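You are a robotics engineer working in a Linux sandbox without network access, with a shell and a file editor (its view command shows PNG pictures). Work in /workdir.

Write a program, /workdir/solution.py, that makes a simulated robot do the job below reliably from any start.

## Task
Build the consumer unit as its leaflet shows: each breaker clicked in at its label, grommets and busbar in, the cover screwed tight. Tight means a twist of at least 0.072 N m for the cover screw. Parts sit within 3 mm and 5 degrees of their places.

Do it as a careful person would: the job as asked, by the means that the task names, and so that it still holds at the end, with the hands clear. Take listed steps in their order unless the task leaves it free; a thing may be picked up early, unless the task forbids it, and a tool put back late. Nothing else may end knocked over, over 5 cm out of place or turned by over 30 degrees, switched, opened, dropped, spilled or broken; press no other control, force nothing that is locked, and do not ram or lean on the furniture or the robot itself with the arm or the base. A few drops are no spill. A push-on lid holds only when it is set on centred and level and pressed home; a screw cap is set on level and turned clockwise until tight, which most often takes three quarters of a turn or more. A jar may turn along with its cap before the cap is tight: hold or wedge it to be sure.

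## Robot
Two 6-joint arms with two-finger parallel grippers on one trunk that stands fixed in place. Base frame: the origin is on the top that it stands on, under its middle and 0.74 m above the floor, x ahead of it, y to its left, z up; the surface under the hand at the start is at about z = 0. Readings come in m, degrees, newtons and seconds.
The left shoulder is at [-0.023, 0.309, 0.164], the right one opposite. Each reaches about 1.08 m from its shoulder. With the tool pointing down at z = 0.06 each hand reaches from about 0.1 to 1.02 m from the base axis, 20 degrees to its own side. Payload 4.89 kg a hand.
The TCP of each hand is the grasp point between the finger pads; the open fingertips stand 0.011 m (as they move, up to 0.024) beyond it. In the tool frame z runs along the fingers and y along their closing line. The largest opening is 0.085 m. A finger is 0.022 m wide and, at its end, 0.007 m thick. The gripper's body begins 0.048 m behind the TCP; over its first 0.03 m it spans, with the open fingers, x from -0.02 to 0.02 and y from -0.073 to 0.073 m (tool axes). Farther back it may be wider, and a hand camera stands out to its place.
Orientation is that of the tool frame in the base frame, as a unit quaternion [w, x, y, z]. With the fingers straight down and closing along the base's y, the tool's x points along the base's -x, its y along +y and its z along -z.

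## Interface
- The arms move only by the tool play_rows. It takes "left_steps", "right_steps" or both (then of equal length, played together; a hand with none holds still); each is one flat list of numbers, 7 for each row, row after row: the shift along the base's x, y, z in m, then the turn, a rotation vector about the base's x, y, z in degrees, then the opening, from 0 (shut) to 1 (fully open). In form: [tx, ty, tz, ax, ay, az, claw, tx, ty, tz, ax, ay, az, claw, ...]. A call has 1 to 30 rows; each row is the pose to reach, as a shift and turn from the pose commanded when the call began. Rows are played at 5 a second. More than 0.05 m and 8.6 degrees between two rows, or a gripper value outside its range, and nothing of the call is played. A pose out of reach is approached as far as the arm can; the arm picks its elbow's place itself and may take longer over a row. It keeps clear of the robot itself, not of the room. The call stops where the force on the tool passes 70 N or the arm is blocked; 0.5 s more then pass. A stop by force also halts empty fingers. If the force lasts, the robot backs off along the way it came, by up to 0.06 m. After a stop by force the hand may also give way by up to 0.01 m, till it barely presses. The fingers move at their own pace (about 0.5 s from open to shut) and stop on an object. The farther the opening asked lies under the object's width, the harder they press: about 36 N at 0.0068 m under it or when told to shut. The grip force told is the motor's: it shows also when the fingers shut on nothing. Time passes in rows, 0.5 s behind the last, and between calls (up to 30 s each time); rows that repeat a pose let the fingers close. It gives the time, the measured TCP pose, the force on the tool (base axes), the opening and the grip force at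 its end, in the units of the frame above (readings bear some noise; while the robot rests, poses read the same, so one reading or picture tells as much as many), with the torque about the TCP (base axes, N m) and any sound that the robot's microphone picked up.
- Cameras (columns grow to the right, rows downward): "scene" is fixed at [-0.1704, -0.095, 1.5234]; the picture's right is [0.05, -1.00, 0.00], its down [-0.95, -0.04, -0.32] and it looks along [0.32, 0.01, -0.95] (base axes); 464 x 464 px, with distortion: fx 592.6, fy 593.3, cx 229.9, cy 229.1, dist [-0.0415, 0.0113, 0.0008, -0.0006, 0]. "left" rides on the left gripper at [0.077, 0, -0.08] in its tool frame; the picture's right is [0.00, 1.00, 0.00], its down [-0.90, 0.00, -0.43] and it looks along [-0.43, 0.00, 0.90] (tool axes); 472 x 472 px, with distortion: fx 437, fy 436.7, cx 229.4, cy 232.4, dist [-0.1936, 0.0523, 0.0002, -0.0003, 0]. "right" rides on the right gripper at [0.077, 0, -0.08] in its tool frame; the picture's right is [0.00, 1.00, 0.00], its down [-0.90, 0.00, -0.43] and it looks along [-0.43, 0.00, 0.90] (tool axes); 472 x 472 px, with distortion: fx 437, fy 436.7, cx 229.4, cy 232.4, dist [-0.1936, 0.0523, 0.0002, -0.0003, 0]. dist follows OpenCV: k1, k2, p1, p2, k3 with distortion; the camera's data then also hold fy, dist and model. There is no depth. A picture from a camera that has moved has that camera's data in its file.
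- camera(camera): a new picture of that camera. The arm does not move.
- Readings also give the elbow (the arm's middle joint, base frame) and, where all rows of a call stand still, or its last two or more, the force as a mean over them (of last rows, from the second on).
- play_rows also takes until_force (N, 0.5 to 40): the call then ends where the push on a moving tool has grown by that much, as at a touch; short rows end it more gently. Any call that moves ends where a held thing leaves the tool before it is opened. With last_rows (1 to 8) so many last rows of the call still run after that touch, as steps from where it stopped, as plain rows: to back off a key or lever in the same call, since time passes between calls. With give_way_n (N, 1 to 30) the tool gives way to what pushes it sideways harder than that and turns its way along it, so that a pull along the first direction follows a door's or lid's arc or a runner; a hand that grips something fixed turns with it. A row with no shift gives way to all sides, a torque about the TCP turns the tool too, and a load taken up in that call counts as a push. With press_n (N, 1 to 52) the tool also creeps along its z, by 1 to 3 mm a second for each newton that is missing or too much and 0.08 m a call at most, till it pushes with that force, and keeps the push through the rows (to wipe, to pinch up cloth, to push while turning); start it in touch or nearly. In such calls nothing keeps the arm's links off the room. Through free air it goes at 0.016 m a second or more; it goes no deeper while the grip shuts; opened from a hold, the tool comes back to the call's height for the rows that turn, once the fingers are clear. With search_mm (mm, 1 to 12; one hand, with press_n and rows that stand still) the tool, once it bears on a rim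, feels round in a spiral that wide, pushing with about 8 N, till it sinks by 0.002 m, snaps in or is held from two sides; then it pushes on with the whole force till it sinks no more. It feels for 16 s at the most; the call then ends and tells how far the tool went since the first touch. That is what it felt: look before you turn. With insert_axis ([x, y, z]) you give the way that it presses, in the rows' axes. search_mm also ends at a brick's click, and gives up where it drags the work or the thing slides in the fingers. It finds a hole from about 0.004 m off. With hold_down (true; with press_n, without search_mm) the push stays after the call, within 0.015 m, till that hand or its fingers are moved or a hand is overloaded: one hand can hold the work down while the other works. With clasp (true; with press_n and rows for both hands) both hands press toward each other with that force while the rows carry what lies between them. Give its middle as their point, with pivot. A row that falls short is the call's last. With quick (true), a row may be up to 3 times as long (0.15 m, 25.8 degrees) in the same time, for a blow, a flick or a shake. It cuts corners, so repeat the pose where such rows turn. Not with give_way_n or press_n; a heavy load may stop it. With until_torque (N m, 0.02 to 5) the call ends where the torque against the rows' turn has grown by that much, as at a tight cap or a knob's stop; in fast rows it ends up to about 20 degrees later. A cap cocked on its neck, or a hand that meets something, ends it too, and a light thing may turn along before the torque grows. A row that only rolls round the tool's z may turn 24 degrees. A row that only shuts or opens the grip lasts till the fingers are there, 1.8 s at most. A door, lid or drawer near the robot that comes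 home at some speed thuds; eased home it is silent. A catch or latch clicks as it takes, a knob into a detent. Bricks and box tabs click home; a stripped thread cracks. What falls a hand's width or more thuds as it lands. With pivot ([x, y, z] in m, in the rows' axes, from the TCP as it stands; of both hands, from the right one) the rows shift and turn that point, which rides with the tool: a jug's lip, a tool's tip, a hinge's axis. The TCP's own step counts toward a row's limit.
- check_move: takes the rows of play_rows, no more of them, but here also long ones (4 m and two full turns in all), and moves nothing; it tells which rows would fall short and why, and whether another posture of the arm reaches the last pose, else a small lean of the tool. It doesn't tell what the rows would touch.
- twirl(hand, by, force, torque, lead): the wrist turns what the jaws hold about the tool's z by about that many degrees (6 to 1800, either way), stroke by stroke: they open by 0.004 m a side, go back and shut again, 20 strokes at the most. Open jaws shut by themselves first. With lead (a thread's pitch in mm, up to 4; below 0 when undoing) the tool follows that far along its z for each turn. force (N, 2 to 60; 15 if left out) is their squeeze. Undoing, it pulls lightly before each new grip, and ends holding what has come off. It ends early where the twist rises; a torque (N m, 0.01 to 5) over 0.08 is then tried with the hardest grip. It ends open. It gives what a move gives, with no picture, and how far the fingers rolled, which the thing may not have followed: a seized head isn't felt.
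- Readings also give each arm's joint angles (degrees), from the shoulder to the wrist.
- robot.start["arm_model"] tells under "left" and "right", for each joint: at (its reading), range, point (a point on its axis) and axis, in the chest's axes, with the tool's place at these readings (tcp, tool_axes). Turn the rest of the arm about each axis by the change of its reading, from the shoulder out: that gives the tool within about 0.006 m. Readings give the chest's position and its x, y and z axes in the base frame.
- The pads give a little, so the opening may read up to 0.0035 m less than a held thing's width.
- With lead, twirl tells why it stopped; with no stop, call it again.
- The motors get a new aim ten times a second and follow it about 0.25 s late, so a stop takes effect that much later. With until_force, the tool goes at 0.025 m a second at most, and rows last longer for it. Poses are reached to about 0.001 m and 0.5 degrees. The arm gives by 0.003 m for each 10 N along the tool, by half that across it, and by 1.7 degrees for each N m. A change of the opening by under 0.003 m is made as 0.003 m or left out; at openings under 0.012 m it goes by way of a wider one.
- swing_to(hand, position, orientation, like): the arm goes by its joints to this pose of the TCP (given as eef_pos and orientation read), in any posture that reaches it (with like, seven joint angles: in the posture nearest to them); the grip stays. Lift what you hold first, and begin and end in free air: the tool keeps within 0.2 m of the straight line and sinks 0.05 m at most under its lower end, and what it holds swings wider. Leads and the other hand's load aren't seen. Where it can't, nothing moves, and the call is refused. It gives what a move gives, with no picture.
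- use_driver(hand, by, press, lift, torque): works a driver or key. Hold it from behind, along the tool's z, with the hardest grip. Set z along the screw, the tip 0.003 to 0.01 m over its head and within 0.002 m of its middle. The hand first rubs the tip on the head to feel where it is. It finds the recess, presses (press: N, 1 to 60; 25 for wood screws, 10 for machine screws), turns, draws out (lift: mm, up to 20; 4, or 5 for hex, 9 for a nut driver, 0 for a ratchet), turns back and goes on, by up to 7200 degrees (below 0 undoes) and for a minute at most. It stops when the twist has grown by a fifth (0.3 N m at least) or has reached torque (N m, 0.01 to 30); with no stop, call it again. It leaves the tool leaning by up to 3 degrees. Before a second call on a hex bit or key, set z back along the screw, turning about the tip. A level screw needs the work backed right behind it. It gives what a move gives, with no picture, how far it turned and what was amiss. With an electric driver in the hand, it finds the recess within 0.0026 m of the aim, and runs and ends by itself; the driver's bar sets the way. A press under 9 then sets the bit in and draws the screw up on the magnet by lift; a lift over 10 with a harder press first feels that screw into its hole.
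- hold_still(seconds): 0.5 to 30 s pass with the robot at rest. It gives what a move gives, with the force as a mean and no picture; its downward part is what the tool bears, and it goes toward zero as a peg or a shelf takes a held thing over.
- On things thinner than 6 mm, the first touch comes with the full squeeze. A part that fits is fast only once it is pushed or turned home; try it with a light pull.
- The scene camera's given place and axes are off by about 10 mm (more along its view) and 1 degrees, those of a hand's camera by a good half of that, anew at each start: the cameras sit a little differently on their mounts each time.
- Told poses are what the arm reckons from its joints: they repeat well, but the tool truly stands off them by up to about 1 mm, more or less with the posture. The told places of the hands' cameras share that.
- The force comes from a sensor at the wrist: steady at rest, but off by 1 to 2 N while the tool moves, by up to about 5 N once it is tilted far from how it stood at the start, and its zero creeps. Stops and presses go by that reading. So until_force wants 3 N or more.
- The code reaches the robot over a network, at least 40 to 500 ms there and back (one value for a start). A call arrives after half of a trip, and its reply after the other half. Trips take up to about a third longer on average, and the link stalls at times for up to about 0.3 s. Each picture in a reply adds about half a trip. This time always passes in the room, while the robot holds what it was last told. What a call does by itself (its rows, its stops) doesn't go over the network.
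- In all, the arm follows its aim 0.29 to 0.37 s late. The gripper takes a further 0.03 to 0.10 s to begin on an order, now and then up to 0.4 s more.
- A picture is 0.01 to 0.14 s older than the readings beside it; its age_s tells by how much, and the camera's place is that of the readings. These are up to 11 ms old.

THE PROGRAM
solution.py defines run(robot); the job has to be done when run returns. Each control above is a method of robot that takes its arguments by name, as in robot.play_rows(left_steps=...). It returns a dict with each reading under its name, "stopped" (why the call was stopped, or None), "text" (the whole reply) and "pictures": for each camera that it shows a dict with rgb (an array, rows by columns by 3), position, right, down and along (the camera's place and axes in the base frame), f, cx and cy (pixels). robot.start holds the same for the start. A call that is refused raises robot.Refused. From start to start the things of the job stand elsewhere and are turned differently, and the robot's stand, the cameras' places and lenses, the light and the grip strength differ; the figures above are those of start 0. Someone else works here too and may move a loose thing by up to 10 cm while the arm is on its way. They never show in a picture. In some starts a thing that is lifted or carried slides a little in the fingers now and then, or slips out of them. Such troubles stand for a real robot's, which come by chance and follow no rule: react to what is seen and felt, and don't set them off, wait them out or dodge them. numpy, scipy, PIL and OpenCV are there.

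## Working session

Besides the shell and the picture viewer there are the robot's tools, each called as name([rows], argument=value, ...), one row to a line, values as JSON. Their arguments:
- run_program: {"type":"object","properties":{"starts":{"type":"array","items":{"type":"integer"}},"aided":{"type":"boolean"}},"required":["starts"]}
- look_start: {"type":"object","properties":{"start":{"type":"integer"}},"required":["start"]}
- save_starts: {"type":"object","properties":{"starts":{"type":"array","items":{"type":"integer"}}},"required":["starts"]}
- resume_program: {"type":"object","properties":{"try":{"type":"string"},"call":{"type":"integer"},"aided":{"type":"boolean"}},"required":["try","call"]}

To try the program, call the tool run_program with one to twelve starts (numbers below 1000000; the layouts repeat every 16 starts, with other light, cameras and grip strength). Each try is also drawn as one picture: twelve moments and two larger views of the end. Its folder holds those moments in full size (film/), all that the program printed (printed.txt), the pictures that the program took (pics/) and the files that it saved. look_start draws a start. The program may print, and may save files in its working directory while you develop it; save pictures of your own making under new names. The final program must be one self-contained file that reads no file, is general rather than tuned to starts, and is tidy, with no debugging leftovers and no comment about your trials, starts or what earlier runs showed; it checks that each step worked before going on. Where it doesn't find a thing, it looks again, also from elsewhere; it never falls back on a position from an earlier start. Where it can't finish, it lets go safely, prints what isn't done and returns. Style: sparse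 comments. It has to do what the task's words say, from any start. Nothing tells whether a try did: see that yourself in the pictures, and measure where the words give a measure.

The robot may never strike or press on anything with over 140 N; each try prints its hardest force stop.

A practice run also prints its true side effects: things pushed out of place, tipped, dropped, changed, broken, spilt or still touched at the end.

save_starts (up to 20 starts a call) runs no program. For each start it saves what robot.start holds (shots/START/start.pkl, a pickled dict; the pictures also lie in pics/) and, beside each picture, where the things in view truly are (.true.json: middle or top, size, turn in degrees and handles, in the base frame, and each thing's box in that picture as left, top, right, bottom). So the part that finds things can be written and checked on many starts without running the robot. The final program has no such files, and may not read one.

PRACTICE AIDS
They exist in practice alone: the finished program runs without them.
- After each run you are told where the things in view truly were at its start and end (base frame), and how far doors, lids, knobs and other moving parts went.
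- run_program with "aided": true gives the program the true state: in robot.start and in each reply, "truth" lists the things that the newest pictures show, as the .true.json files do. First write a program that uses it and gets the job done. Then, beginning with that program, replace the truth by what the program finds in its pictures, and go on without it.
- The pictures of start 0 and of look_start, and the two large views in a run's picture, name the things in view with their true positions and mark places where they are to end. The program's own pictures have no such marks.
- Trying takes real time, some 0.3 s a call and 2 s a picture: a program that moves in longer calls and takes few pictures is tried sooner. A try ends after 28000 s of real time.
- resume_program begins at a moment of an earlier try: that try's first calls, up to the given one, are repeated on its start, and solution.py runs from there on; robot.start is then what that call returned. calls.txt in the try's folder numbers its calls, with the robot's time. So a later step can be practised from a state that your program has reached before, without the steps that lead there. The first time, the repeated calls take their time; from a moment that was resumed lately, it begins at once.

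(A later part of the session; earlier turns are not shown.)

```bash
cd /workdir; cat src/f_parts.py src/i_plan.py
```

```text
# ---------------------------------------------------------------- the parts and the ways to hold them

HALF_TURN = turn(rz(180))
RAIL_Z, SLOT_Y, SLOT_Z, NOTCH_Y, NOTCH_Z, RIM_Z, LID_Z = np.array([17.2, -35, 54.5, 73.45, 51.5, 82.7, 86.3]) * MM
NOTCHES, HOLES = np.array([-60, 0, 60]) * MM, np.array([-104, 104]) * MM
BREAKERS = {"red": ("main switch", 2), "black": ("earth leakage breaker", 2), "purple": ("oven breaker", 1),
            "yellow": ("hob breaker", 1), "blue": ("socket breaker", 1), "orange": ("fan breaker", 1),
            "green": ("lighting breaker", 1), "white": ("blanking piece", 1)}


def resting(shape, R):
    return pose((0, 0, -(shape.corners @ R[2]).min()), R)


class Grip:
    """The TCP's pose on a part, the width that it holds, and the opening that it comes and goes with."""

    def __init__(self, T, width, opening, cost, final):
        self.T, self.width, self.opening, self.cost, self.final = T, width, opening, cost, final


def grips(across, width, spares, tips, cost=0.0, final=False, ahead=-Z):
    """tips holds (the middle of the fingertips in mm, the hand's lean from ahead about the closing line)."""
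    found = []
    for (tip, lean), (k, spare), side in itertools.product(tips, enumerate(spares), (1, -1)):
        R = aiming(from_rotvec(math.radians(lean) * across) @ ahead, side * across)
        T = pose(np.array(tip) * MM - tip_reach(width * MM - 0.002) * R[:, 2], R)
        found.append(Grip(T, width * MM, (width + 2 * spare) * MM, cost + 0.3 * k + final * abs(lean) / 20, final))
    return found


def leaning(leans, low):
    """Fingertips that lean both ways, with their lower corner at this height."""
    return [((0, 0, low + 11 * math.sin(math.radians(a))), s * a) for a in leans for s in (-1, 1)]


def pinches(shape, R):
    """Where pads that close along R's y meet opposite faces, as (cost, width, the middle of the fingertips)."""
    spans = shape.corners @ R
    xs, zs = (np.arange(spans[:, k].min() - lead, spans[:, k].max() + 0.012, 0.002) for k, lead in ((0, 0.012), (2, 0.0275)))
    plane = np.array([(x, 0, z) for x in xs for z in zs]) @ R.T
    low, high = (np.lib.stride_tricks.sliding_window_view(
        s * (50 - 50 * np.minimum(shape.cast(50 * s * R[:, 1], plane - 50 * s * R[:, 1])[0], 2)).reshape(len(xs), -1), (11, 16))
        for s in (-1, 1))
    for i, k in itertools.product(range(0, low.shape[0], 3), range(low.shape[1])):
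        a, b = low[i, k].min(), high[i, k].max()
        area = 4 * ((low[i, k] < a + MM) & (high[i, k] > b - MM)).sum()
        if area >= 12 and 0.006 < b - a < 0.05 and (k < 5 or k % 3 == 0):
            tip = R @ [xs[i + 5], (a + b) / 2, zs[k + 15] + MM]
            yield 2 + 12 / math.sqrt(area) + np.linalg.norm(tip - shape.centre) / 0.04, round(b - a, 3), tip


def makeshift_grips(shape, T):
    """Many ways to pinch a part that lies awkwardly, the best first; it will turn to suit a hand that is askew."""
    twists = [(abs(a) / 20 + abs(b) / 8, turn(rz(a) @ rx(b))) for a in (0, -20, 20, -40, 40) for b in (0, -12, 12)]
    solids, found = Solids([Thing("part", shape, pose())]), []
    for across, angle in itertools.product((X, Y, Z), range(0, 360, 15)):
        R = aiming(from_rotvec(math.radians(angle) * across) @ np.roll(across, 1), across)
        if T[2, :3] @ R[:, 2] < -0.45:
            found += [(cost + more, width, pose(tip, R) @ twist) for cost, width, tip in pinches(shape, R) for more, twist in twists]
    for cost, width, tip in sorted(found, key=lambda f: f[0]):
        for tool in (tip @ side @ shift(z=-tip_reach(width - 0.002)) for side in (pose(), HALF_TURN) if (T @ tip)[2, 3] > 0):
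            for opening in width + np.array([0.007, 0.014, 0.022]):
                if solids.gaps(moved(tool, hand_balls(opening))).min() > 0.0025:
                    yield Grip(tool, width, opening, cost, False)
                    break


class Kind:
    """rests are the ways to lie on the table, the usual ones first; after the turn twin, a part looks much the same."""

    def __init__(self, plain, rests, holds=(), usual=1, twin=None):
        self.plain, self.rests, self.grips, self.usual, self.twin = plain, rests, holds, usual, twin


def breaker_kind(ways):
    plain = breaker_shape(ways, None)
    holds = grips(Y, 44.2, (9, 5), [((x, 0, 49), 0) for x in ((-4, 4) if ways == 1 else (0,))], final=True)
    holds += grips(Y, 44.2, (9, 5), leaning((25, 45, 60, 90), 48.5))
    holds += grips(X, 18 * ways - 0.5, (7,), [((0, 0, 44), 0)] + leaning((25, 50), 42), 0.5)
    for s, end in itertools.product((-1, 1), repeat=2):
        holds += grips(Z, 45.5, (8,), [((0, 36 * end, 22.75), a) for a in (0, -30 * s * end)], 1.0, ahead=s * X)
    return Kind(plain, [resting(plain, R) for R in (rz(0), ry(90), rx(90))], holds, ways, HALF_TURN)


def grommet_kind():
    holds = grips(Y, 9, (8, 4), [((0, 0, 14), 0)], final=True)
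    holds += grips(Y, 9, (8, 4), [((x, 0, 18), 0) for x in (-5, 0, 5)], 0.5, True)
    holds += grips(Y, 9, (8, 4), leaning((25, 45), 12) + leaning((25,), 17) + [((0, 0, 12), a) for a in (-135, 135)])
    holds += grips(X, 34, (7,), [((0, 0, 16), 0)] + [((0, s * y, z), -s * a) for s in (-1, 1)
                                                     for y, z, a in ((4.3, 12, 45), (-3.4, 15, 90))], 0.5)
    rests = [resting(GROMMET, R) for R in (rz(0), rx(90), ry(90), rx(180))]
    return Kind(GROMMET, rests, holds, twin=rests[3])


def busbar_kind():
    def tab(*tips):
        return [((0, s * y, z), -s * a) for y, z, a in tips for s in (-1, 1)]

    holds = grips(X, 21.4, (7,), tab((3, 16, 0), (3.5, 18, 20), (5.4, 15.6, 35)), final=True)
    holds += grips(X, 21.4, (7,), tab((-3.4, 26.5, 90), (1, 20, 65)))
    return Kind(BUSBAR, [resting(BUSBAR, rx(a)) for a in (0, 90, 180)], holds, 2)


def screw_kind():
    """In a tight place the hand leans, with a corner of the fingertips at or beyond the screw, and may be turned askew."""
    def cornered(x, across, beyond):
        side = np.cross(Z, across)
        return [([x, 0, 0.5] + np.sign(a) * (11 * from_rotvec(math.radians(a) * across) @ side + beyond * side), a)
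                for a in (0, -15, 15, -30, 30, -40, 40, -50, 50, -60, 60)]

    holds = [grip for grip in grips(Y, 8.9, (5,), [((8, 0, 0.5), 0)], final=True) if grip.T[0, 0] > 0]
    for askew in range(-75, 91, 15):
        across, cost = rz(askew) @ Y, 0.3 + min(abs(askew), 60) / 30
        if abs(askew) < 45:
            holds += grips(across, 8.9, (5, 3.5), cornered(1.6, across, 0), cost)
        else:
            holds += grips(across, 4.6, (11,), cornered(-4.5, across, 3), cost)
            holds += grips(across, 4.6, (11,), cornered(-4.5, across, 0), cost + 1.5)
    for grip in holds:
        grip.T = inv(SCREW_LYING) @ grip.T
    return Kind(SCREW, [SCREW_LYING], holds)


KINDS = {
    1: breaker_kind(1), 2: breaker_kind(2), "grommet": grommet_kind(), "busbar": busbar_kind(), "screw": screw_kind(),
    "cover": Kind(COVER, [shift(z=0.006)], grips(Y, 11, (5,), [((0, 36.95, 7), 0)], final=True), twin=HALF_TURN),
    "driver": Kind(DRIVER, [shift(z=0.006)], grips(Y, 42, (12,), [((0, 0, 185), 0)], final=True), twin=HALF_TURN),
    "rack": Kind(RACK, [pose()]), "holder": Kind(HOLDER, [pose()]), "block": Kind(BLOCK, [pose()]),
    "leaflet": Kind(LEAFLET, [pose((0, 0, 0.005), rx(55))]),
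}


class Part(Thing):
    """A thing of the job. In its place it may stand in so many ways, evenly turned about z."""

    def __init__(self, name, ways=1, kind=None, shape=None, paint=None):
        self.kind, self.ways, self.paint = KINDS[kind or name], ways, paint
        self.done = self.felt = False
        super().__init__(name, shape or self.kind.plain, None)

    def look_alikes(self, T):
        return [T] if self.kind.twin is None or self.paint == "white" or self.felt else [T, T @ self.kind.twin]


def inventory():
    parts = [Part(name, 1 + (paint == "white"), width, None if paint == "white" else breaker_shape(width, paint), paint)
             for paint, (name, width) in BREAKERS.items()]
    parts += [Part(name, 2) for name in ("grommet", "grommet", "grommet", "busbar")]
    parts += [Part(name) for name in ("cover", "rack", "holder", "block")]
    return parts + [Part("leaflet", shape=LEAFLET_BULK), Part("driver", 12)]


# ---------------------------------------------------------------- choosing a hand and a grip

CARRY_Z = 0.112


def approach(tool):
    """The pose from which the hand comes in along its fingers."""
    return tool @ shift(z=-max(0.08, (0.13 - tool[2, 3]) / max(-tool[2, 2], 0.5)))


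def hoist(shape, T, tool):
    """The tool pose that takes a part at T clear of all that stands on the table."""
    if shape is SCREW and T[2, 3] < 0.02:
        return approach(tool)
    return shift(z=max(0.025, CARRY_Z - carry(T, shape.corners)[:, 2].min())) @ tool


class Move:
    """Taking a part with this arm and grip to a target: a pose on the table, or at last one in the box's frame."""

    def __init__(self, cost, arm, grip, target, final):
        self.cost, self.arm, self.grip, self.target, self.final = cost, arm, grip, target, final


# Least clearances, to the room and to the robot. The hand's model has room to spare, so the last ones may still do.
ROOMY, SETTING, USUAL, TIGHT = (0.008, 0.008), (0.005, 0.004), (0.002, 0.001), (0.0005, 0.001)
SQUEEZE, BOLD = (0.0003, -0.003), (-0.006, -0.008)
STEEP, RUBBING = 0.45, 20


def is_at(T, goal):
    far, angle = apart(T, goal)
    return far < 0.0025 and angle < 3


def downward(grip, T):
    return -(T @ grip.T)[2, 2]


class Planner:
    def __init__(self, bench, part, without=()):
        self.bench, self.part, self.without, self.spaces = bench, part, [part, *without], {}
        self.holds = list(itertools.product(bench.arms, part.kind.grips))

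    def space(self, arm, gap):
        if (arm, gap) not in self.spaces:
            self.spaces[arm, gap] = arm.space(gap, without=self.without)
        return self.spaces[arm, gap]

    def cost(self, arm, grip, T, margins=USUAL):
        """How awkward it is to take or leave the part at T like this; infinite where it can't be done."""
        tool = T @ grip.T
        if tool[2, 2] > -0.05 or moved(tool, hand_balls(grip.width - 0.002))[:, 2].min() < 0.0003:
            return np.inf
        if self.space(arm, grip.opening).of_hand(tool) < margins[0]:
            return np.inf
        if self.space(arm, grip.opening).room.gaps(moved(tool, jaw_balls(grip.width, grip.opening))).min() < -0.0008:
            return np.inf
        top = hoist(self.part.shape, T, tool)
        way = [arm.chain.ik(P, margin=5) for P in (tool, blend(tool, top, 0.025 / apart(tool, top)[0]), top, approach(tool))]
        if any(q is None or q[2] < 18 or not 14 < q[4] < 166 for q in way) or np.ptp(way, axis=0).max() > 70:
            return np.inf
        gaps = np.inf
        for q in way:
            gaps = np.minimum(gaps, self.space(arm, grip.opening).gaps(q))
            if (gaps < [*margins, 0]).any():
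                return np.inf
        if min(self.space(arm, grip.opening).of_hand(P) for end in (top, approach(tool)) for P in line(tool, end, 0.015)) < margins[0]:
            return np.inf
        stretch = max(0, 40 - way[0][2]) / 40 + 0.3 * np.linalg.norm(tool[:3, 3] - arm.chain.base)
        rubs = self.space(arm, grip.width).of_hand(tool) < min(0.0003, margins[0])
        tightness = max(0, 1 - min(gaps[0], gaps[1] + 0.003) / 0.01) + np.maximum(-gaps[:2], 0) @ [500, 1000]
        return tightness + grip.cost + stretch + RUBBING * rubs

    def options(self, T, holds, margins):
        costs = [(self.cost(arm, grip, T, margins), arm, grip) for arm, grip in holds]
        return sorted((c for c in costs if c[0] < np.inf), key=lambda c: c[0])

    def endings(self, places, holds=None, margins=TIGHT):
        """The ways to put the part in one of these places."""
        holds = holds or [hold for hold in self.holds if hold[1].final]
        goals = [place @ turn(rz(360 * k / self.part.ways)) for place in places for k in range(self.part.ways)]
        moves = [Move(cost, arm, grip, goal, True) for goal in goals
                 for cost, arm, grip in self.options(self.bench.box.T @ goal, holds, margins)]
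        return [move for move in moves if move.cost < RUBBING] or moves

    def rests(self):
        """The part's ways to lie, beginning with the present one."""
        rests = self.part.kind.rests
        rests = rests + [rest @ HALF_TURN for rest in rests if abs(rest[2, 2]) < 0.1]
        present = max(rests, key=lambda rest: rest[2, :3] @ self.part.T[2, :3])
        return [present] + [rest for rest in rests if rest is not present]

    def spots(self, rest):
        """Free places on the table, the handiest first."""
        bench, shape = self.bench, self.part.shape
        (_, low), (_, high) = bench.area
        points = np.array(list(itertools.product(np.arange(0.12, 0.56, 0.02), np.arange(low + 0.12, high - 0.12, 0.02), [0.004])))
        specks = [Thing("speck", SCREW, pose(p)) for p in bench.specks + bench.shunned]
        solids = Solids([t for t in bench.obstacles() + bench.stands + specks if t is not self.part])
        free = solids.gaps(np.c_[points, np.zeros(len(points))])
        way = np.linalg.norm(points - self.part.middle, axis=1) + np.linalg.norm(points - bench.box.middle, axis=1)
        rest, tried = pose(-carry(rest, shape.centre) * [1, 1, 0]) @ rest, []
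        for k in np.argsort(0.15 * way - np.minimum(free, 0.09)):
            if free[k] > 0.02 and all(np.linalg.norm(points[k] - p) > 0.035 for p in tried):
                tried.append(points[k])
                places = [pose(points[k] * [1, 1, 0], rz(yaw)) @ rest for yaw in range(0, 360, 30)]
                yield [T for T in places if solids.gaps(moved(T, part_balls(shape))).min() > 0.012]

    def landings(self, rest, onward):
        """Spot by spot, the free places from which one of the onward holds, if any are given, can take the part again."""
        holds = [hold for hold in onward or () if downward(hold[1], rest) > STEEP]
        for places in itertools.islice(self.spots(rest), 30 if holds or onward is None else 0):
            yield [T for T in places if onward is None or any(self.cost(*hold, T, ROOMY) < np.inf for hold in holds)]

    def to_table(self, rest, starts, onward=None):
        """A move to the handiest landing with one of the starts, one of the best if it can be."""
        starts = [start for start in starts if downward(start[2], rest) > STEEP][:16]
        good = sum(start[0] < starts[0][0] + 2.5 for start in starts)
        for some in filter(None, (starts[:good], starts[good:])):
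            for places in self.landings(rest, onward):
                moves = [Move(first + cost - downward(grip, T), arm, grip, T, False) for T in places
                         for first, arm, grip in some for cost in [self.cost(arm, grip, T, SETTING)] if cost < np.inf]
                if moves:
                    return min(moves, key=lambda m: m.cost)
        return None

    def feeders(self, onward):
        """The holds that can lay the part down for one of the onward holds."""
        found = []
        for rest in self.rests():
            places = [T for spot in self.landings(rest, onward) for T in spot]
            found += [hold for hold in self.holds if hold not in found and downward(hold[1], rest) > STEEP
                      and any(self.cost(*hold, T, SETTING) < np.inf for T in places)]
        return found

    def starts(self, margins, failed=()):
        options = self.options(self.part.T, self.holds, margins)
        return [option for option in options if option[1:] not in failed] or [o for o in options if failed.count(o[1:]) < 3]

    def rescue(self, failed):
        """A move to the table by a makeshift grip; the part lands on one of its faces, topples onto one, or stays as it is."""
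        part, room = self.part, Solids([t for t in self.bench.obstacles() if t is not self.part])
        fitting = (grip for grip in makeshift_grips(part.shape, part.T)
                   if room.gaps(moved(part.T @ grip.T, hand_balls(grip.opening))).min() > SQUEEZE[0]
                   and not any((np.array(apart(grip.T, tried.T)) < [0.008, 14]).all() for _, tried in failed))
        starts = (start for grip in fitting for start in self.options(part.T, [(arm, grip) for arm in self.bench.arms], SQUEEZE))
        starts = sorted(itertools.islice(starts, 60), key=lambda start: start[0])
        rests = [rest for rest in self.rests() if any(downward(grip, rest) > STEEP for grip in part.kind.grips)]
        ups = [part.T[2, :3] + share * rest[2, :3] for share in (1.5, 0.7) for rest in rests]
        tipped = [resting(part.shape, aiming(up, X + 0.1 * Y).T) for up in ups if np.linalg.norm(up) > 1]
        moves = (self.to_table(rest, starts) for rest in rests + tipped + [resting(part.shape, part.T[:3, :3])])
        return next(filter(None, moves), None)

    def next_move(self, places, margins, failed=()):
        """Straight to one of the places if one grip will do, else to the table, nearer to such a grip."""
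        starts, endings = self.starts(margins, failed), self.endings(places) or self.endings(places, margins=margins)
        endings = [end for end in endings if is_at(self.part.T, self.bench.box.T @ end.target)] or endings
        direct = [Move(cost + end.cost, arm, grip, end.target, True)
                  for cost, arm, grip in starts for end in endings if end.arm is arm and end.grip is grip]
        if direct or not starts or self.part.name == "driver":
            return min(direct, key=lambda m: m.cost, default=None)
        onward = list(dict.fromkeys((end.arm, end.grip) for end in endings))
        for level in range(3):
            onward = self.feeders(onward) if level else onward
            for rest in self.rests():
                if move := self.to_table(rest, starts, onward):
                    return move
        return None
```

```bash
cd /workdir; cat src/g_arm.py; sed -n 1,60p src/b_shapes.py; grep -n "SCREW\b" src/b_shapes.py; ls runs/052_start132/pics | tail -130 | grep png | tr '\n' ' '
```

```text
# ---------------------------------------------------------------- moving and looking

class Trouble(Exception):
    """A step didn't work out."""


class Stalled(Trouble):
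    """An arm didn't get where it was sent."""


class Astray(Trouble):
    """A part isn't where it was thought to be."""


class Proud(Astray):
    """A grommet stands as high in its notch as it would upside down."""


PARKED = np.array([100.0, -25, 70, 45, 90, 0])
CAMERA_LEAN, EMPTY = 25.5, 0.003


class Arm:
    def __init__(self, bench, name):
        start = bench.robot.start
        self.bench, self.name = bench, name
        self.chain = Chain(start["arm_model"][name], np.array(start["chest position"]))
        self.read(start)
        self.opening = min(self.gap, FULL_GAP)
        self.mount, self.load, self.box, self.way_out = np.eye(4), None, None, None
        self.hold, self.heard, self.stalls = 0.0, "", []
        self.lens = inv(self.T) @ View(start["pictures"][name], self.mount).told

    def read(self, reply):
        w, x, y, z = reply[self.name + "_orientation"]
        self.T = pose(reply[self.name + "_eef_pos"], Rotation.from_quat([x, y, z, w]).as_matrix())
        self.q = np.delete(np.array(reply[self.name + "_joint angles"], float), 2)
        self.gap, self.force = reply[self.name + "_finger_gap"], np.array(reply[self.name + "_ft_force"])

    @property
    def other(self):
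        return next(arm for arm in self.bench.arms if arm is not self)

    @property
    def parked(self):
        return effort(self.q, PARKED) < 0.03

    @property
    def held(self):
        return self.T @ self.load.T

    def call(self, tool, **arguments):
        reply = getattr(self.bench.robot, tool)(**arguments)
        for arm in self.bench.arms:
            arm.read(reply)
        self.heard += str(reply.get("heard", ""))
        if self.load and self.gap < max(self.hold - 0.005, EMPTY):
            raise Astray(f"the {self.load.name} slipped")
        return reply

    def rows(self, poses):
        claw = min(1.0, self.opening / FULL_GAP)
        return {self.name + "_steps": [float(v) for T in poses for v in (
            *(T[:3, 3] - self.T[:3, 3]), *np.degrees(rotvec(T[:3, :3] @ self.T[:3, :3].T)), claw)]}

    def play(self, poses, **options):
        """Plays TCP poses as rows, till they end or one call is stopped; gives the last reply."""
        while True:
            n = next((k for k, T in enumerate(poses[:30]) if apart(self.T, T)[1] > 165), 30)
            part, poses = poses[:n], poses[n:]
            reply = self.call("play_rows", **self.rows(part), **options)
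            if "blocked" in str(reply["stopped"]):
                self.stalls.append(self.q)
                raise Stalled(f"the {self.name} arm is blocked")
            if reply["stopped"] or not poses or apart(self.T, part[-1])[0] > 0.008:
                return reply

    def arrive(self, poses, within):
        """Checks that the last of the poses is reached; else notes the posture ahead as one to shun."""
        misses = np.array([apart(self.T, T) for T in poses]) / [within, 3]
        if misses[-1].max() > 1:
            ahead = self.chain.ik(poses[min(misses.sum(1).argmin() + 1, len(poses) - 1)], margin=0)
            note("STALL", self.q, ahead if ahead is not None else "")
            self.stalls += [] if ahead is None else [ahead]
            raise Stalled(f"the {self.name} hand fell short")

    def follow(self, poses, **options):
        if stopped := self.play(poses + poses[-1:], **options)["stopped"]:
            raise Trouble(stopped)
        self.arrive(poses, 0.008)

    def straight(self, T, step=0.01):
        self.follow(line(self.T, T, step), until_force=20)

    def withdraw(self):
        """Gets out by the way that was planned, or else straight up; tells whether it did."""
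        for T in (self.way_out, shift(z=0.08) @ self.T):
            if self.way_out is not None and not self.play(line(self.T, T, 0.01), until_force=30)["stopped"]:
                self.way_out = None
        return self.way_out is None

    def touch(self, T, force=5, step=0.005):
        """Goes straight toward T; tells whether something was met on the way."""
        poses = line(self.T, T, step)
        met = bool(self.play(poses + [T], until_force=force)["stopped"])
        if not met:
            self.arrive(poses, 0.004)
        return met

    def settle(self, T):
        """Comes down to T till it is met closely: the joints stick, but alike each time."""
        for _ in range(4):
            self.follow(line(self.T, shift(z=0.006) @ T, 0.01) + [shift(z=z) @ T for z in (0.008, 0.004, 0)])
            if np.linalg.norm((self.T - T)[:2, 3]) < 0.00025:
                break

    def press(self, force, **options):
        """Pushes down with this force, and eases off again."""
        before = self.force[2]
        self.play([self.T] * 8, press_n=force, insert_axis=[0, 0, -1], **options)
        self.play([shift(z=0.00034 * max(0, self.force[2] - before)) @ self.T] * 2)

    def grip(self, opening):
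        self.opening = opening
        return self.play([self.T] * 3)

    def space(self, gap=None, load=None, without=(), floor=0.0, other=None):
        things = [t for t in self.bench.obstacles() if t not in without]
        balls = None if load is None else moved(load.T, part_balls(load.shape))
        other = arm_things(self.other.chain, PARKED if other is None else other)
        return Space(self.chain, things, other, self.stalls, self.gap if gap is None else gap, balls, floor)

    def way_to(self, q):
        """The postures, a row apart, of a free way above all that may stand on the table."""
        gap = self.gap if self.load else max(self.gap, self.opening)
        space = self.space(gap, self.load, floor=self.bench.floor, other=self.other.q)
        way = route(space, self.q, q, WAY_MARGINS) or route(space, self.q, q, WAY_MARGINS / 3)
        if way is None:
            raise Stalled(f"there is no free way for the {self.name} arm")
        postures, ticks = [], np.linspace(0, 1, 41)
        for a, b in zip(way, way[1:]):
            fine = [self.chain.fk(a + (b - a) * t) for t in ticks]
            steps = np.array([apart(A, B) for A, B in zip(fine, fine[1:])]) / [0.04, 7.5]
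            along = np.r_[0, np.cumsum(steps.max(1) + 1e-9)]
            postures += [a + (b - a) * t for t in np.interp(np.linspace(0, along[-1], math.ceil(along[-1]) + 1), along, ticks)]
        return np.array(postures[1:])

    def travel(self, q):
        """Goes to a posture; where the arm won't go on, it backs off and goes round."""
        if q is None:
            raise Trouble(f"the place is out of the {self.name} arm's reach")
        if self.way_out is not None and apart(self.T, self.way_out)[0] > 0.008:
            self.straight(self.way_out)
        self.way_out = None
        if q is not PARKED and not self.other.parked:
            self.other.travel(PARKED)
        for _ in range(5):
            way = self.way_to(q)
            with contextlib.suppress(Stalled):
                return self.follow([self.chain.fk(posture) for posture in way])
            left = effort(self.q, q)
            self.play(line(self.T, self.chain.fk(way[max(effort(way, self.q).argmin() - 2, 0)])))
            if left < 0.05:
                break
        raise Stalled(f"the {self.name} arm doesn't get through")

    def screens(self, q, other):
        return arm_things(self.chain, q)[:5] + arm_things(self.other.chain, other) + MAST

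    def look(self):
        picture = self.bench.robot.camera(camera=self.name)["pictures"][self.name]
        fingers = Thing("fingers", finger_shape(self.gap), self.T)
        return View(picture, self.mount, [fingers] + self.screens(self.q, self.other.q))

    def outlook(self, target, distance, angles, others=()):
        """The handiest posture for a view of target, of these (heading, lean, cost); None if there is none."""
        options, space = [], self.space(floor=self.bench.floor)
        for yaw, lean, cost in angles:
            R = rz(yaw) @ ry(CAMERA_LEAN - lean) @ DOWN
            T = pose(target - distance * R @ self.lens[:3, 2] - R @ self.lens[:3, 3], R)
            T[2, 3] = max(T[2, 3], self.bench.floor + 0.026)
            q = self.chain.ik(T, margin=8)
            if q is not None:
                options.append((cost + effort(q, self.q), q, carry(T, self.lens[:3, 3])))
        for _, q, eye in sorted(options, key=lambda o: o[0]):
            if (space.gaps(q) >= WAY_MARGINS).all() and in_sight(eye, target[None], [*self.screens(q, PARKED), *others])[0]:
                return q
        return None

    def look_at(self, target, distance, angles, others=()):
        for _ in range(3):
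            q = self.outlook(np.asarray(target, float), distance, angles, others)
            if q is None:
                break
            self.opening = FULL_GAP
            with contextlib.suppress(Stalled):
                self.travel(q)
                return self.look()
        return None


def angles(leans, yaws=range(-180, 180, 15)):
    """Camera headings and leans; each later lean is less welcome."""
    return [(yaw, lean, 0.4 * k) for k, lean in enumerate(leans) for yaw in yaws]


# ---------------------------------------------------------------- shapes (sizes in mm)

PAINT = {
    "white": (225, 222, 215), "black": (45, 45, 45), "grey": (105, 105, 108), "steel": (150, 148, 145),
    "wood": (205, 165, 110), "copper": (175, 105, 55), "red": (190, 35, 35), "orange": (225, 105, 35),
    "yellow": (230, 185, 40), "green": (35, 140, 65), "blue": (40, 85, 175), "purple": (110, 65, 160),
}


def box(paint, x, y, z, rounded=False, solid=True):
    """A block or an upright cylinder; a side is a (low, high) pair or a half width."""
    ends = np.array([sorted(s) if isinstance(s, tuple) else (-s, s) for s in (x, y, z)], float) * MM
    return ends[:, 0], ends[:, 1], paint, rounded, solid


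def rod(paint, x, y, r, z, solid=True):
    return box(paint, (x - r, x + r), (y - r, y + r), z, True, solid)


def patch(paint, x, y, z):
    return box(paint, x, y, (z - 0.4, z + 0.02), solid=False)


def spot(paint, x, y, r, z):
    return rod(paint, x, y, r, (z - 0.4, z + 0.02), solid=False)


class Shape:
    def __init__(self, pieces, step=3.0):
        self.lo, self.hi = np.array([p[0] for p in pieces]), np.array([p[1] for p in pieces])
        self.colour = np.array([PAINT[p[2]] for p in pieces], float)
        self.paint = np.array([list(PAINT).index(p[2]) for p in pieces])
        self.round = np.array([p[3] for p in pieces])
        self.solid = np.array([p[4] for p in pieces])
        self.mid, self.half = (self.lo + self.hi) / 2, (self.hi - self.lo) / 2
        self.bounds = np.array([self.lo.min(0), self.hi.max(0)])
        self.centre = self.bounds.mean(0)
        self.corners = np.array([c for k in np.flatnonzero(self.solid)
                                 for c in itertools.product(*zip(self.lo[k], self.hi[k]))])
        self.step = step * MM
        self.points, self.tangents = self.trace_edges()

    def paint_at(self, points):
        d = np.abs(points[:, None] - self.mid)
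        in_circle = np.hypot(d[..., 0], d[..., 1]) < self.half[:, 0]
        inside = (d < self.half).all(-1) & (in_circle | ~self.round)
        last = len(self.lo) - 1 - inside[:, ::-1].argmax(1)
        return np.where(inside.any(1), self.paint[last], -1)

    def trace_edges(self):
        """Points on the creases and paint borders, with their directions."""
        rows = []
        for mid, half, rounded in zip(self.mid, self.half, self.round):
            if rounded:
                for a in np.linspace(0, 360, max(10, int(9 * half[0] / self.step)), endpoint=False):
                    R = rz(a)
                    rows += [(mid + half[0] * R[:, 0] + s * half[2] * Z, R[:, 1], R[:, 0], Z) for s in (-1, 1)]
                continue
158:SCREW = Shape([rod("steel", 0, 0, 4.4, (0, 3.8)), rod("steel", 0, 0, 2.3, (-14, 0))], 1.2)
759_left.png 770_left.png 772_left.png 775_left.png 777_left.png 779_left.png 781_left.png 783_left.png 785_left.png 787_left.png 790_left.png 792_left.png 794_left.png 796_left.png 798_left.png 800_left.png 802_left.png 804_left.png 806_left.png 808_left.png 810_left.png 812_left.png 814_left.png 816_left.png 818_left.png 820_left.png 822_left.png 824_left.png 826_left.png 828_left.png 831_left.png 833_left.png 837_right.png 839_right.png 841_right.png 843_right.png 845_right.png 847_right.png 849_right.png 851_right.png 853_right.png 855_right.png 859_left.png 861_left.png 863_left.png 865_left.png 867_left.png 869_left.png 871_left.png 873_left.png 876_left.png 879_right.png 881_right.png 883_right.png 885_right.png 887_right.png 890_right.png 892_right.png 894_right.png 896_right.png 900_left.png 902_left.png 904_left.png 906_left.png 908_left.png 
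```

```bash
cd /workdir; cat runs/052_start132/pics/781_left.json | head -c 900; echo; cat > /tmp/mont.py <<'E'
import sys,cv2,numpy as np,glob
run=sys.argv[1]; ims=[]
for c in sys.argv[2].split(','):
    f=glob.glob(f'/workdir/runs/{run}/pics/{int(c):03d}_*.png')[0]
    im=cv2.imread(f); im=cv2.resize(im,(400,400),interpolation=cv2.INTER_AREA); cv2.putText(im,c,(5,20),0,.6,(0,255,255),2); ims.append(im)
while len(ims)%4: ims.append(np.zeros_like(ims[0]))
cv2.imwrite('/workdir/v/a.png',np.vstack([np.hstack(ims[i:i+4]) for i in range(0,len(ims),4)]))
E
ls runs/052_start132/pics | grep png | awk -F_ '$1>660 && $1<790' | tr '\n' ' '; python3 /tmp/mont.py 052_start133 10,14,17,19,22,25,27,30,32,35,37,39
```

```text
{"position": [0.3289, 0.3254, 0.2125], "right": [1.0, -0.0005, 0.0024], "down": [-0.0013, -0.9397, 0.3417], "along": [0.0021, -0.3417, -0.9398], "f": 437.0, "cx": 229.4, "cy": 232.4, "fy": 436.7, "dist": [-0.1936, 0.0523, 0.0002, -0.0003, 0], "model": "radial", "age_s": 0.024}
664_left.png 672_left.png 674_left.png 676_left.png 679_right.png 682_right.png 690_right.png 692_right.png 708_right.png 711_right.png 713_right.png 716_right.png 729_right.png 731_right.png 734_right.png 737_right.png 751_right.png 753_right.png 756_left.png 759_left.png 770_left.png 772_left.png 775_left.png 777_left.png 779_left.png 781_left.png 783_left.png 785_left.png 787_left.png 
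```

View /workdir/v/a.png

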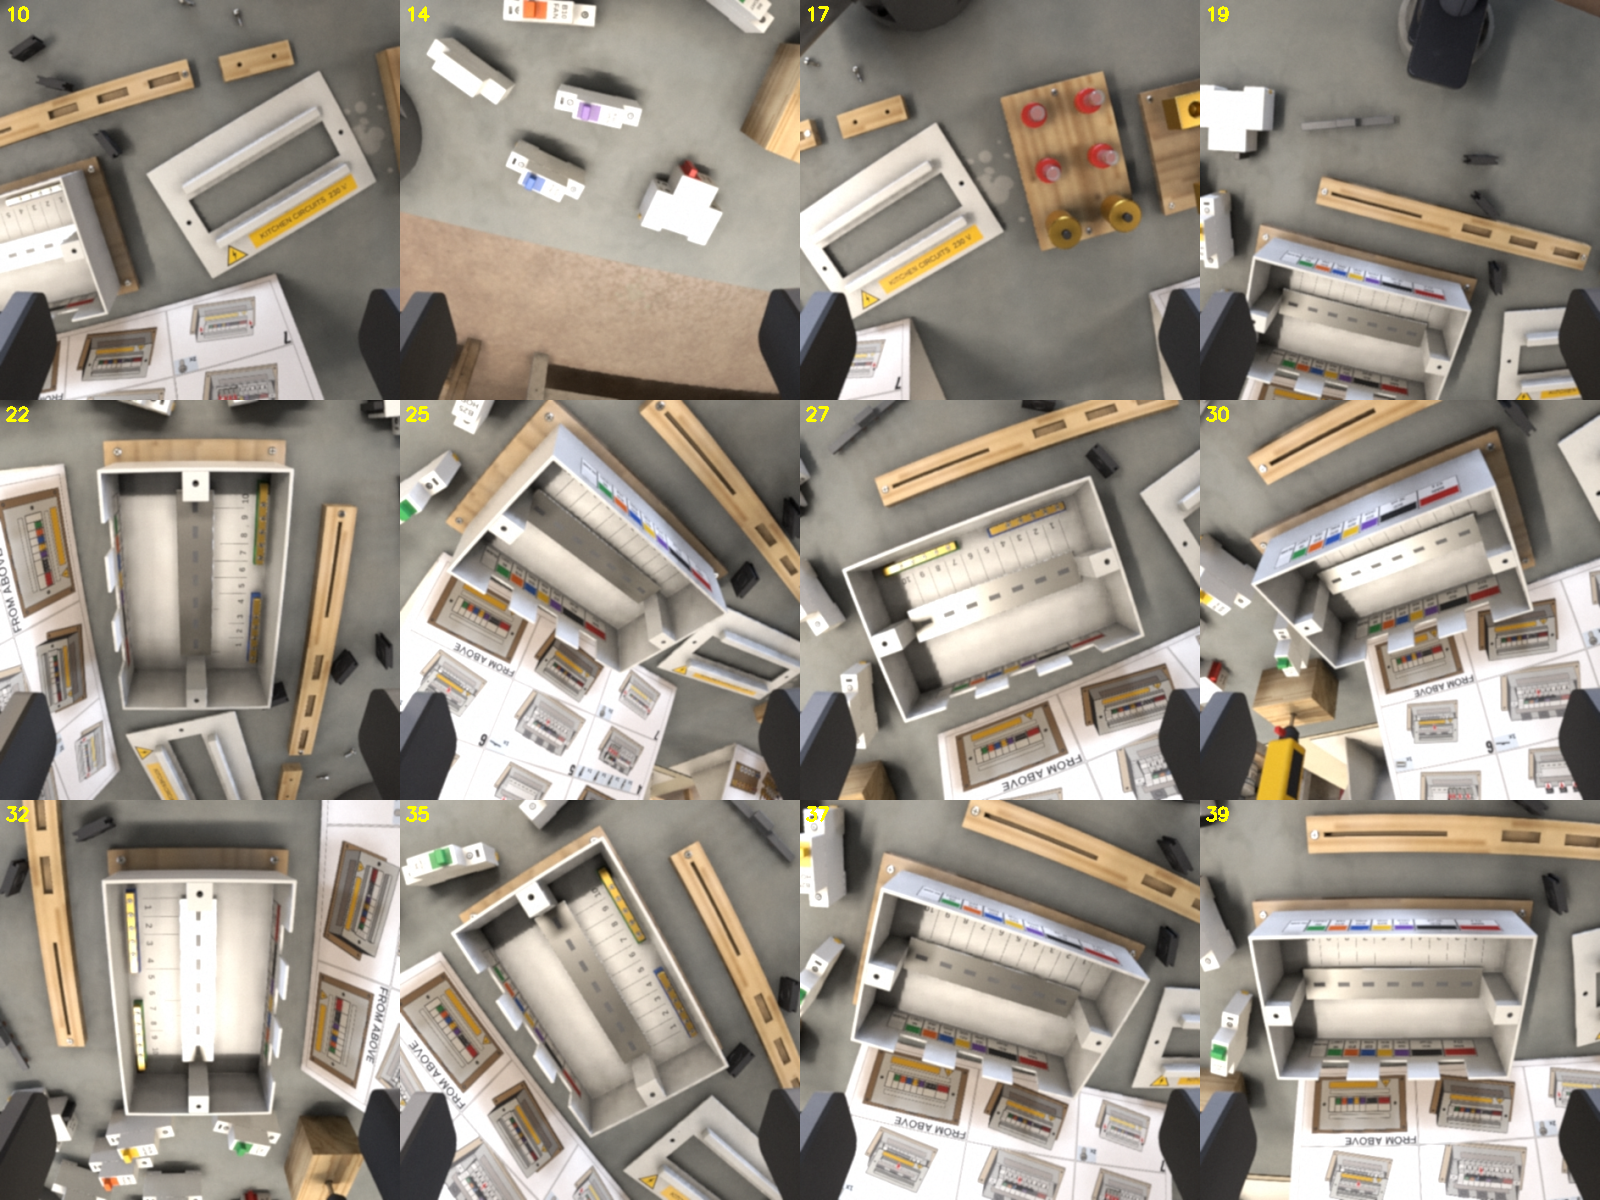

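```bash
cd /workdir; cat src/c_view.py; cat dev/ins.py | head -60
```

```text
# ---------------------------------------------------------------- pictures and pose fitting

class View:
    """One picture. mount is the correction of the told camera pose, shared by a hand's pictures."""

    def __init__(self, picture, mount, hides=()):
        self.rgb = cv2.GaussianBlur(np.asarray(picture["rgb"], np.float32), (0, 0), 0.6)
        self.f = np.array([picture["f"], picture.get("fy", picture["f"])])
        self.c = np.array([picture["cx"], picture["cy"]])
        self.dist = np.array(picture.get("dist", np.zeros(5)), float)
        u, _, vt = np.linalg.svd(np.c_[picture["right"], picture["down"], picture["along"]])
        self.told = pose(picture["position"], u @ vt)
        self.mount, self.hides = mount, list(hides)
        self.size = np.array(self.rgb.shape[1::-1])
        slopes = np.linalg.norm(self.rgb[:, 2:] - self.rgb[:, :-2], axis=2) / 2
        self.grain = 0.4 + float(np.percentile(slopes, 35))
        self.usual = np.median(self.rgb[::6, ::6], (0, 1))

    @property
    def T(self):
        return self.told @ self.mount

    def project(self, points):
        T = self.T
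        c = (points - T[:3, 3]) @ T[:3, :3]
        depth = np.maximum(c[..., 2], 1e-4)
        x, y = np.clip(c[..., 0] / depth, -1.1, 1.1), np.clip(c[..., 1] / depth, -1.1, 1.1)
        k1, k2, p1, p2, k3 = self.dist
        r = x * x + y * y
        s = 1 + r * (k1 + r * (k2 + r * k3))
        bent = np.stack([x * s + 2 * p1 * x * y + p2 * (r + 2 * x * x),
                         y * s + 2 * p2 * x * y + p1 * (r + 2 * y * y)], -1)
        return bent * self.f + self.c

    def rays(self, uv):
        flat = cv2.undistortPoints(((uv - self.c) / self.f).reshape(-1, 1, 2), np.eye(3), self.dist).reshape(-1, 2)
        return unit(np.c_[flat, np.ones(len(flat))]) @ self.T[:3, :3].T

    def sample(self, uv):
        uv = np.asarray(uv, np.float32).reshape(len(uv), -1, 2)
        return cv2.remap(self.rgb, uv, None, cv2.INTER_LINEAR, borderMode=cv2.BORDER_REPLICATE)

    def frames(self, points):
        """Whether the patch that these points span reaches into the picture."""
        uv = self.project(points)
        return bool((uv.max(0) > 0).all() and (uv.min(0) < self.size).all())

    def sees(self, points, others=(), border=4):
        uv = self.project(points)
        free = ((uv > border) & (uv < self.size - 1 - border)).all(1)
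        free[free] = in_sight(self.T[:3, 3], points[free], [*self.hides, *others])
        return free


def in_sight(eye, points, things):
    free = np.ones(len(points), bool)
    for thing in things:
        if not free.any():
            break
        back = inv(thing.T)
        source = carry(back, eye)
        rays = carry(back, points[free]) - source
        radius = np.linalg.norm(thing.shape.bounds[1] - thing.shape.centre)
        if np.linalg.norm(np.cross(unit(rays), thing.shape.centre - source), axis=1).min() < radius:
            free[free] = thing.shape.cast(source, rays)[0] > 1 - 0.5 * MM / np.linalg.norm(rays, axis=1)
    return free


class Edges:
    """The edges of a shape that a view should show, and the steps in the picture near them."""

    def __init__(self, shape, T, view, others=()):
        self.view = view
        eye = carry(inv(T), view.T[:3, 3])
        P, along = shape.outline(eye)
        keep = view.sees(carry(T, P), others)
        P, along = P[keep], along[keep]
        across = np.cross(unit(P - eye), along)
        far = np.linalg.norm(P - eye, axis=1)
        keep = (shape.cast(eye, P - eye)[0] > 1 - 0.4 * MM / far) & (np.linalg.norm(across, axis=1) > 0.25)
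        P, along = P[keep], along[keep]
        pixel = unit(across[keep]) * far[keep, None] / view.f[0]
        pieces, faces = [], []
        for offset in (-2.2, -0.6, 0.6, 2.2):
            _, piece, axis = shape.cast(eye, P + offset * pixel - eye)
            pieces.append(piece)
            faces.append(np.where(piece < 0, -1, 3 * shape.paint[piece] + axis))
        lone = (faces[0] == faces[1]) & (faces[2] == faces[3])
        change = (shape.colour[pieces[2]] - shape.colour[pieces[1]]) * ((pieces[1] >= 0) & (pieces[2] >= 0))[:, None]
        plain = faces[1] == faces[2]
        self.P, self.along, self.pixel = P[lone], along[lone], pixel[lone]
        self.change = (unit(change) * (np.linalg.norm(change, axis=1) > 150)[:, None])[lone]
        self.weight = np.where(plain, 0.4, 1.0)[lone]

    def __len__(self):
        return len(self.P)

    def search(self, T, reach):
        view, P = self.view, carry(T, self.P)
        self.uv = view.project(P)
        along = unit(view.project(carry(T, self.P + 0.2 * MM * self.along)) - self.uv)
        normal = np.c_[-along[:, 1], along[:, 0]]
        side = view.project(carry(T, self.P + self.pixel)) - self.uv
        self.normal = normal * np.where((normal * side).sum(1) < 0, -1, 1)[:, None]
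        s = np.arange(-reach - 1.25, reach + 1.3, 0.5)
        grid = self.uv[:, None] + s[:, None] * self.normal[:, None]
        profile = sum(view.sample(grid + k * along[:, None]) for k in (-1.2, 0, 1.2)) / 3
        slope = (profile[:, 3:] - profile[:, :-3]) / 1.5
        signed = np.maximum((slope * self.change[:, None]).sum(-1), 0)
        g = np.where(self.change.any(1)[:, None], signed, np.linalg.norm(slope, axis=-1))
        a, b, c = g[:, :-2], g[:, 1:-1], g[:, 2:]
        peak = (b >= a) & (b > c)
        self.at = s[2:-3] + 0.25 + 0.25 * (a - c) / np.where(peak, a - 2 * b + c, -np.inf)
        b = b * peak
        self.strength = b ** 2 / (b ** 2 + (2.5 * view.grain) ** 2 + 0.1 * b.max(1, keepdims=True) ** 2)
        return self

    def pin(self, T):
        """Keeps only the steps that lie on the edges in this pose."""
        self.search(T, 2)
        miss, good, _, _ = self.match(T, 1.6)
        self.at, self.strength = miss[:, None], (good / self.weight)[:, None]
        return self

    def match(self, T, width):
        """Misses in pixels, their weights, the points, and how the misses change as the points move."""
        P = carry(T, self.P)
        uv = self.view.project(P)
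        miss = self.at - ((uv - self.uv) * self.normal).sum(1)[:, None]
        good = self.strength / (1 + (miss / width) ** 2) ** 2
        n, best = np.arange(len(P)), good.argmax(1)
        slope = np.stack([((self.view.project(P + 1e-5 * e) - uv) * self.normal).sum(1) for e in (X, Y, Z)], 1)
        return miss[n, best], good[n, best] * self.weight, P, slope / 1e-5


def nudge(T, x, pivot, axes):
    R = from_rotvec(axes @ x[3:])
    return pose(pivot + R @ (T[:3, 3] - pivot) + axes @ x[:3], R @ T[:3, :3])


def twist_rows(P, slope, pivot, axes):
    return np.c_[slope @ axes, np.cross(P - pivot, slope) @ axes]


def spread(mm, deg):
    return np.r_[np.multiply(mm, MM), np.radians(deg)]


ON_TABLE, TILTED = spread((20, 20, 1.0), (0.4, 0.4, 20)), spread((8, 8, 5), (8, 8, 8))


def fit(shape, T0, views, sigma=ON_TABLE, axes=np.eye(3), reaches=(6, 4, 2.5, 2), others=(), pivot=None, slack=0.7):
    """The pose near T0 at which the shape's edges lie on the pictures', the share that do, and their count.

    Each picture may have been taken some slack (mm) off its told place."""
    pivot = carry(T0, shape.centre) if pivot is None else pivot
    views = [v for v in views if v.frames(carry(T0, shape.corners))]
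    sigma = np.r_[sigma, np.full(3 * len(views), slack * MM + 1e-6)]
    x, T, seen = np.zeros(len(sigma)), T0, []

    def shown(i):
        return pose(x[6 + 3 * i:9 + 3 * i]) @ T

    for k, reach in enumerate(reaches):
        if k % 2 == 0:
            seen = [(i, e) for i, e in enumerate(Edges(shape, T, v, others) for v in views) if len(e)]
        for i, e in seen:
            e.search(shown(i), reach)
        for width in (0.8, 0.55, 0.4):
            H, b = np.diag(sigma ** -2.0), -x / sigma ** 2
            for i, e in seen:
                miss, w, P, slope = e.match(shown(i), width * reach)
                J, own = np.c_[twist_rows(P, slope, pivot + axes @ x[:3], axes), slope], np.r_[:6, 6 + 3 * i:9 + 3 * i]
                H[np.ix_(own, own)] += J.T @ (J * w[:, None])
                b[own] += J.T @ (miss * w)
            x = x + np.linalg.solve(H, b)
            T = nudge(T0, x[:6], pivot, axes)
    count = sum(e.weight.sum() for _, e in seen)
    return T, sum(e.match(shown(i), 1.6)[1].sum() for i, e in seen) / max(count, 1), count


def pixels(shape, T, view, others):
    """Colours on and around the shape; the paint (-1 around it) and the face's axis at each, and their area."""
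    uv = view.project(carry(T, shape.corners))
    low, high = np.maximum(uv.min(0) - 8, 2), np.minimum(uv.max(0) + 8, view.size - 3)
    if (high - low < 10).any():
        return np.zeros((0, 3)), np.zeros(0), np.zeros(0), 0
    step = max(1, math.sqrt((high - low).prod() / 3000))
    uv = np.stack(np.meshgrid(*(np.arange(a, b, step) for a, b in zip(low, high))), -1).reshape(-1, 2)
    eye, rays = view.T[:3, 3], view.rays(uv)
    depth, piece, axis = shape.cast(carry(inv(T), eye), rays @ T[:3, :3])
    depth = np.where(piece < 0, np.linalg.norm(carry(T, shape.centre) - eye), depth)
    clear = view.sees(eye + rays * depth[:, None], others)
    return view.sample(uv)[clear, 0], np.where(piece < 0, -1, shape.paint[piece])[clear], axis[clear], step ** 2


def tones(shape, T, views, others):
    """The colour that each paint shows on the shape's upper faces, per picture."""
    found = []
    for view in views:
        colours, paint, axis, area = pixels(shape, T, view, others)
        upper = {name: colours[(paint == k) & (axis == np.abs(T[2, :3]).argmax())] for k, name in enumerate(PAINT)}
        found.append({name: np.median(seen, 0) + 1 for name, seen in upper.items() if len(seen) * area >= 20})
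    return found


def off_colour(shape, T, views, others):
    """For a white, grey or black shape, the share of it that shows otherwise."""
    name, wrong = list(PAINT)[shape.paint[0]], [np.zeros(1)]
    for view in views if name in ("white", "grey", "black") else ():
        colours, paint, _, _ = pixels(shape, T, view, others)
        colours = colours[paint == shape.paint[0]]
        ratio = np.log((colours + 8) / (view.usual + 8))
        tinted = (np.linalg.norm(ratio[:, [0, 2]] - ratio[:, [1]], axis=1) > 0.2) & (colours.min(1) < 215)
        wrong.append(tinted | ((ratio.mean(1) > -0.1) & (name == "black")))
    return np.concatenate(wrong).mean()


def contrast(seen, a, b):
    """The log ratio of two paints' colours; None where no picture shows both."""
    ratios = [np.log(t[a] / t[b]) for t in seen if a in t and b in t]
    return np.median(ratios, 0) if ratios else None


def tint(ratio):
    hue = ratio - ratio.mean()
    return np.r_[hue / max(0.3, np.linalg.norm(hue)), 0.5 * np.clip(ratio.mean(), -1.5, 0)]


def unlikeness(ratio, paint):
    """How far a colour, given as a log ratio to white, is from a paint."""
    if ratio is None:
        return 1.0
    return float(np.linalg.norm(tint(ratio) - tint(0.6 * np.log(np.divide(PAINT[paint], PAINT["white"])))))
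from t_det import *
def run_views(d,state='survey'):
    b=load_state(sorted(glob.glob(f'/workdir/runs/{d}/state_{state}_*.pkl'))[0]); b2,vs=views_of(d)
    for a,a2 in zip(b.arms,b2.arms): a2.mount[:]=a.mount; a2.box=a.box
    return b,{v.call:v for v in vs}
def rviews(d,state):
    """views of any run (also resumed), with mounts from a saved state; keyed by call number"""
    b=load_state(glob.glob('/workdir/runs/'+state)[0]); recs=records(d); V={}
    try: n0=int(open(glob.glob(f'/workdir/runs/{d}/log.txt')[0]).readline().split()[0])-1
    except Exception: n0=0
    for k,(n,kw,r) in enumerate(recs):
        if 'left_eef_pos' in r:
            for a in b.arms: a.read(r)
        if n=='camera':
            a=b.arms[HANDS.index(kw['camera'])]
            class Rb: camera=staticmethod(lambda camera,r=r:decode(r))
            b.robot=Rb; v=a.look(); v.arm=a; v.call=k+n0; v.tool=a.T; v.gap=a.gap; v.truth=r.get('truth'); V[v.call]=v
    return b,V
def bgr(v,gam=.8): return (255*(np.clip(v.rgb,0,255)[...,::-1]/255)**gam).astype(np.uint8)
```

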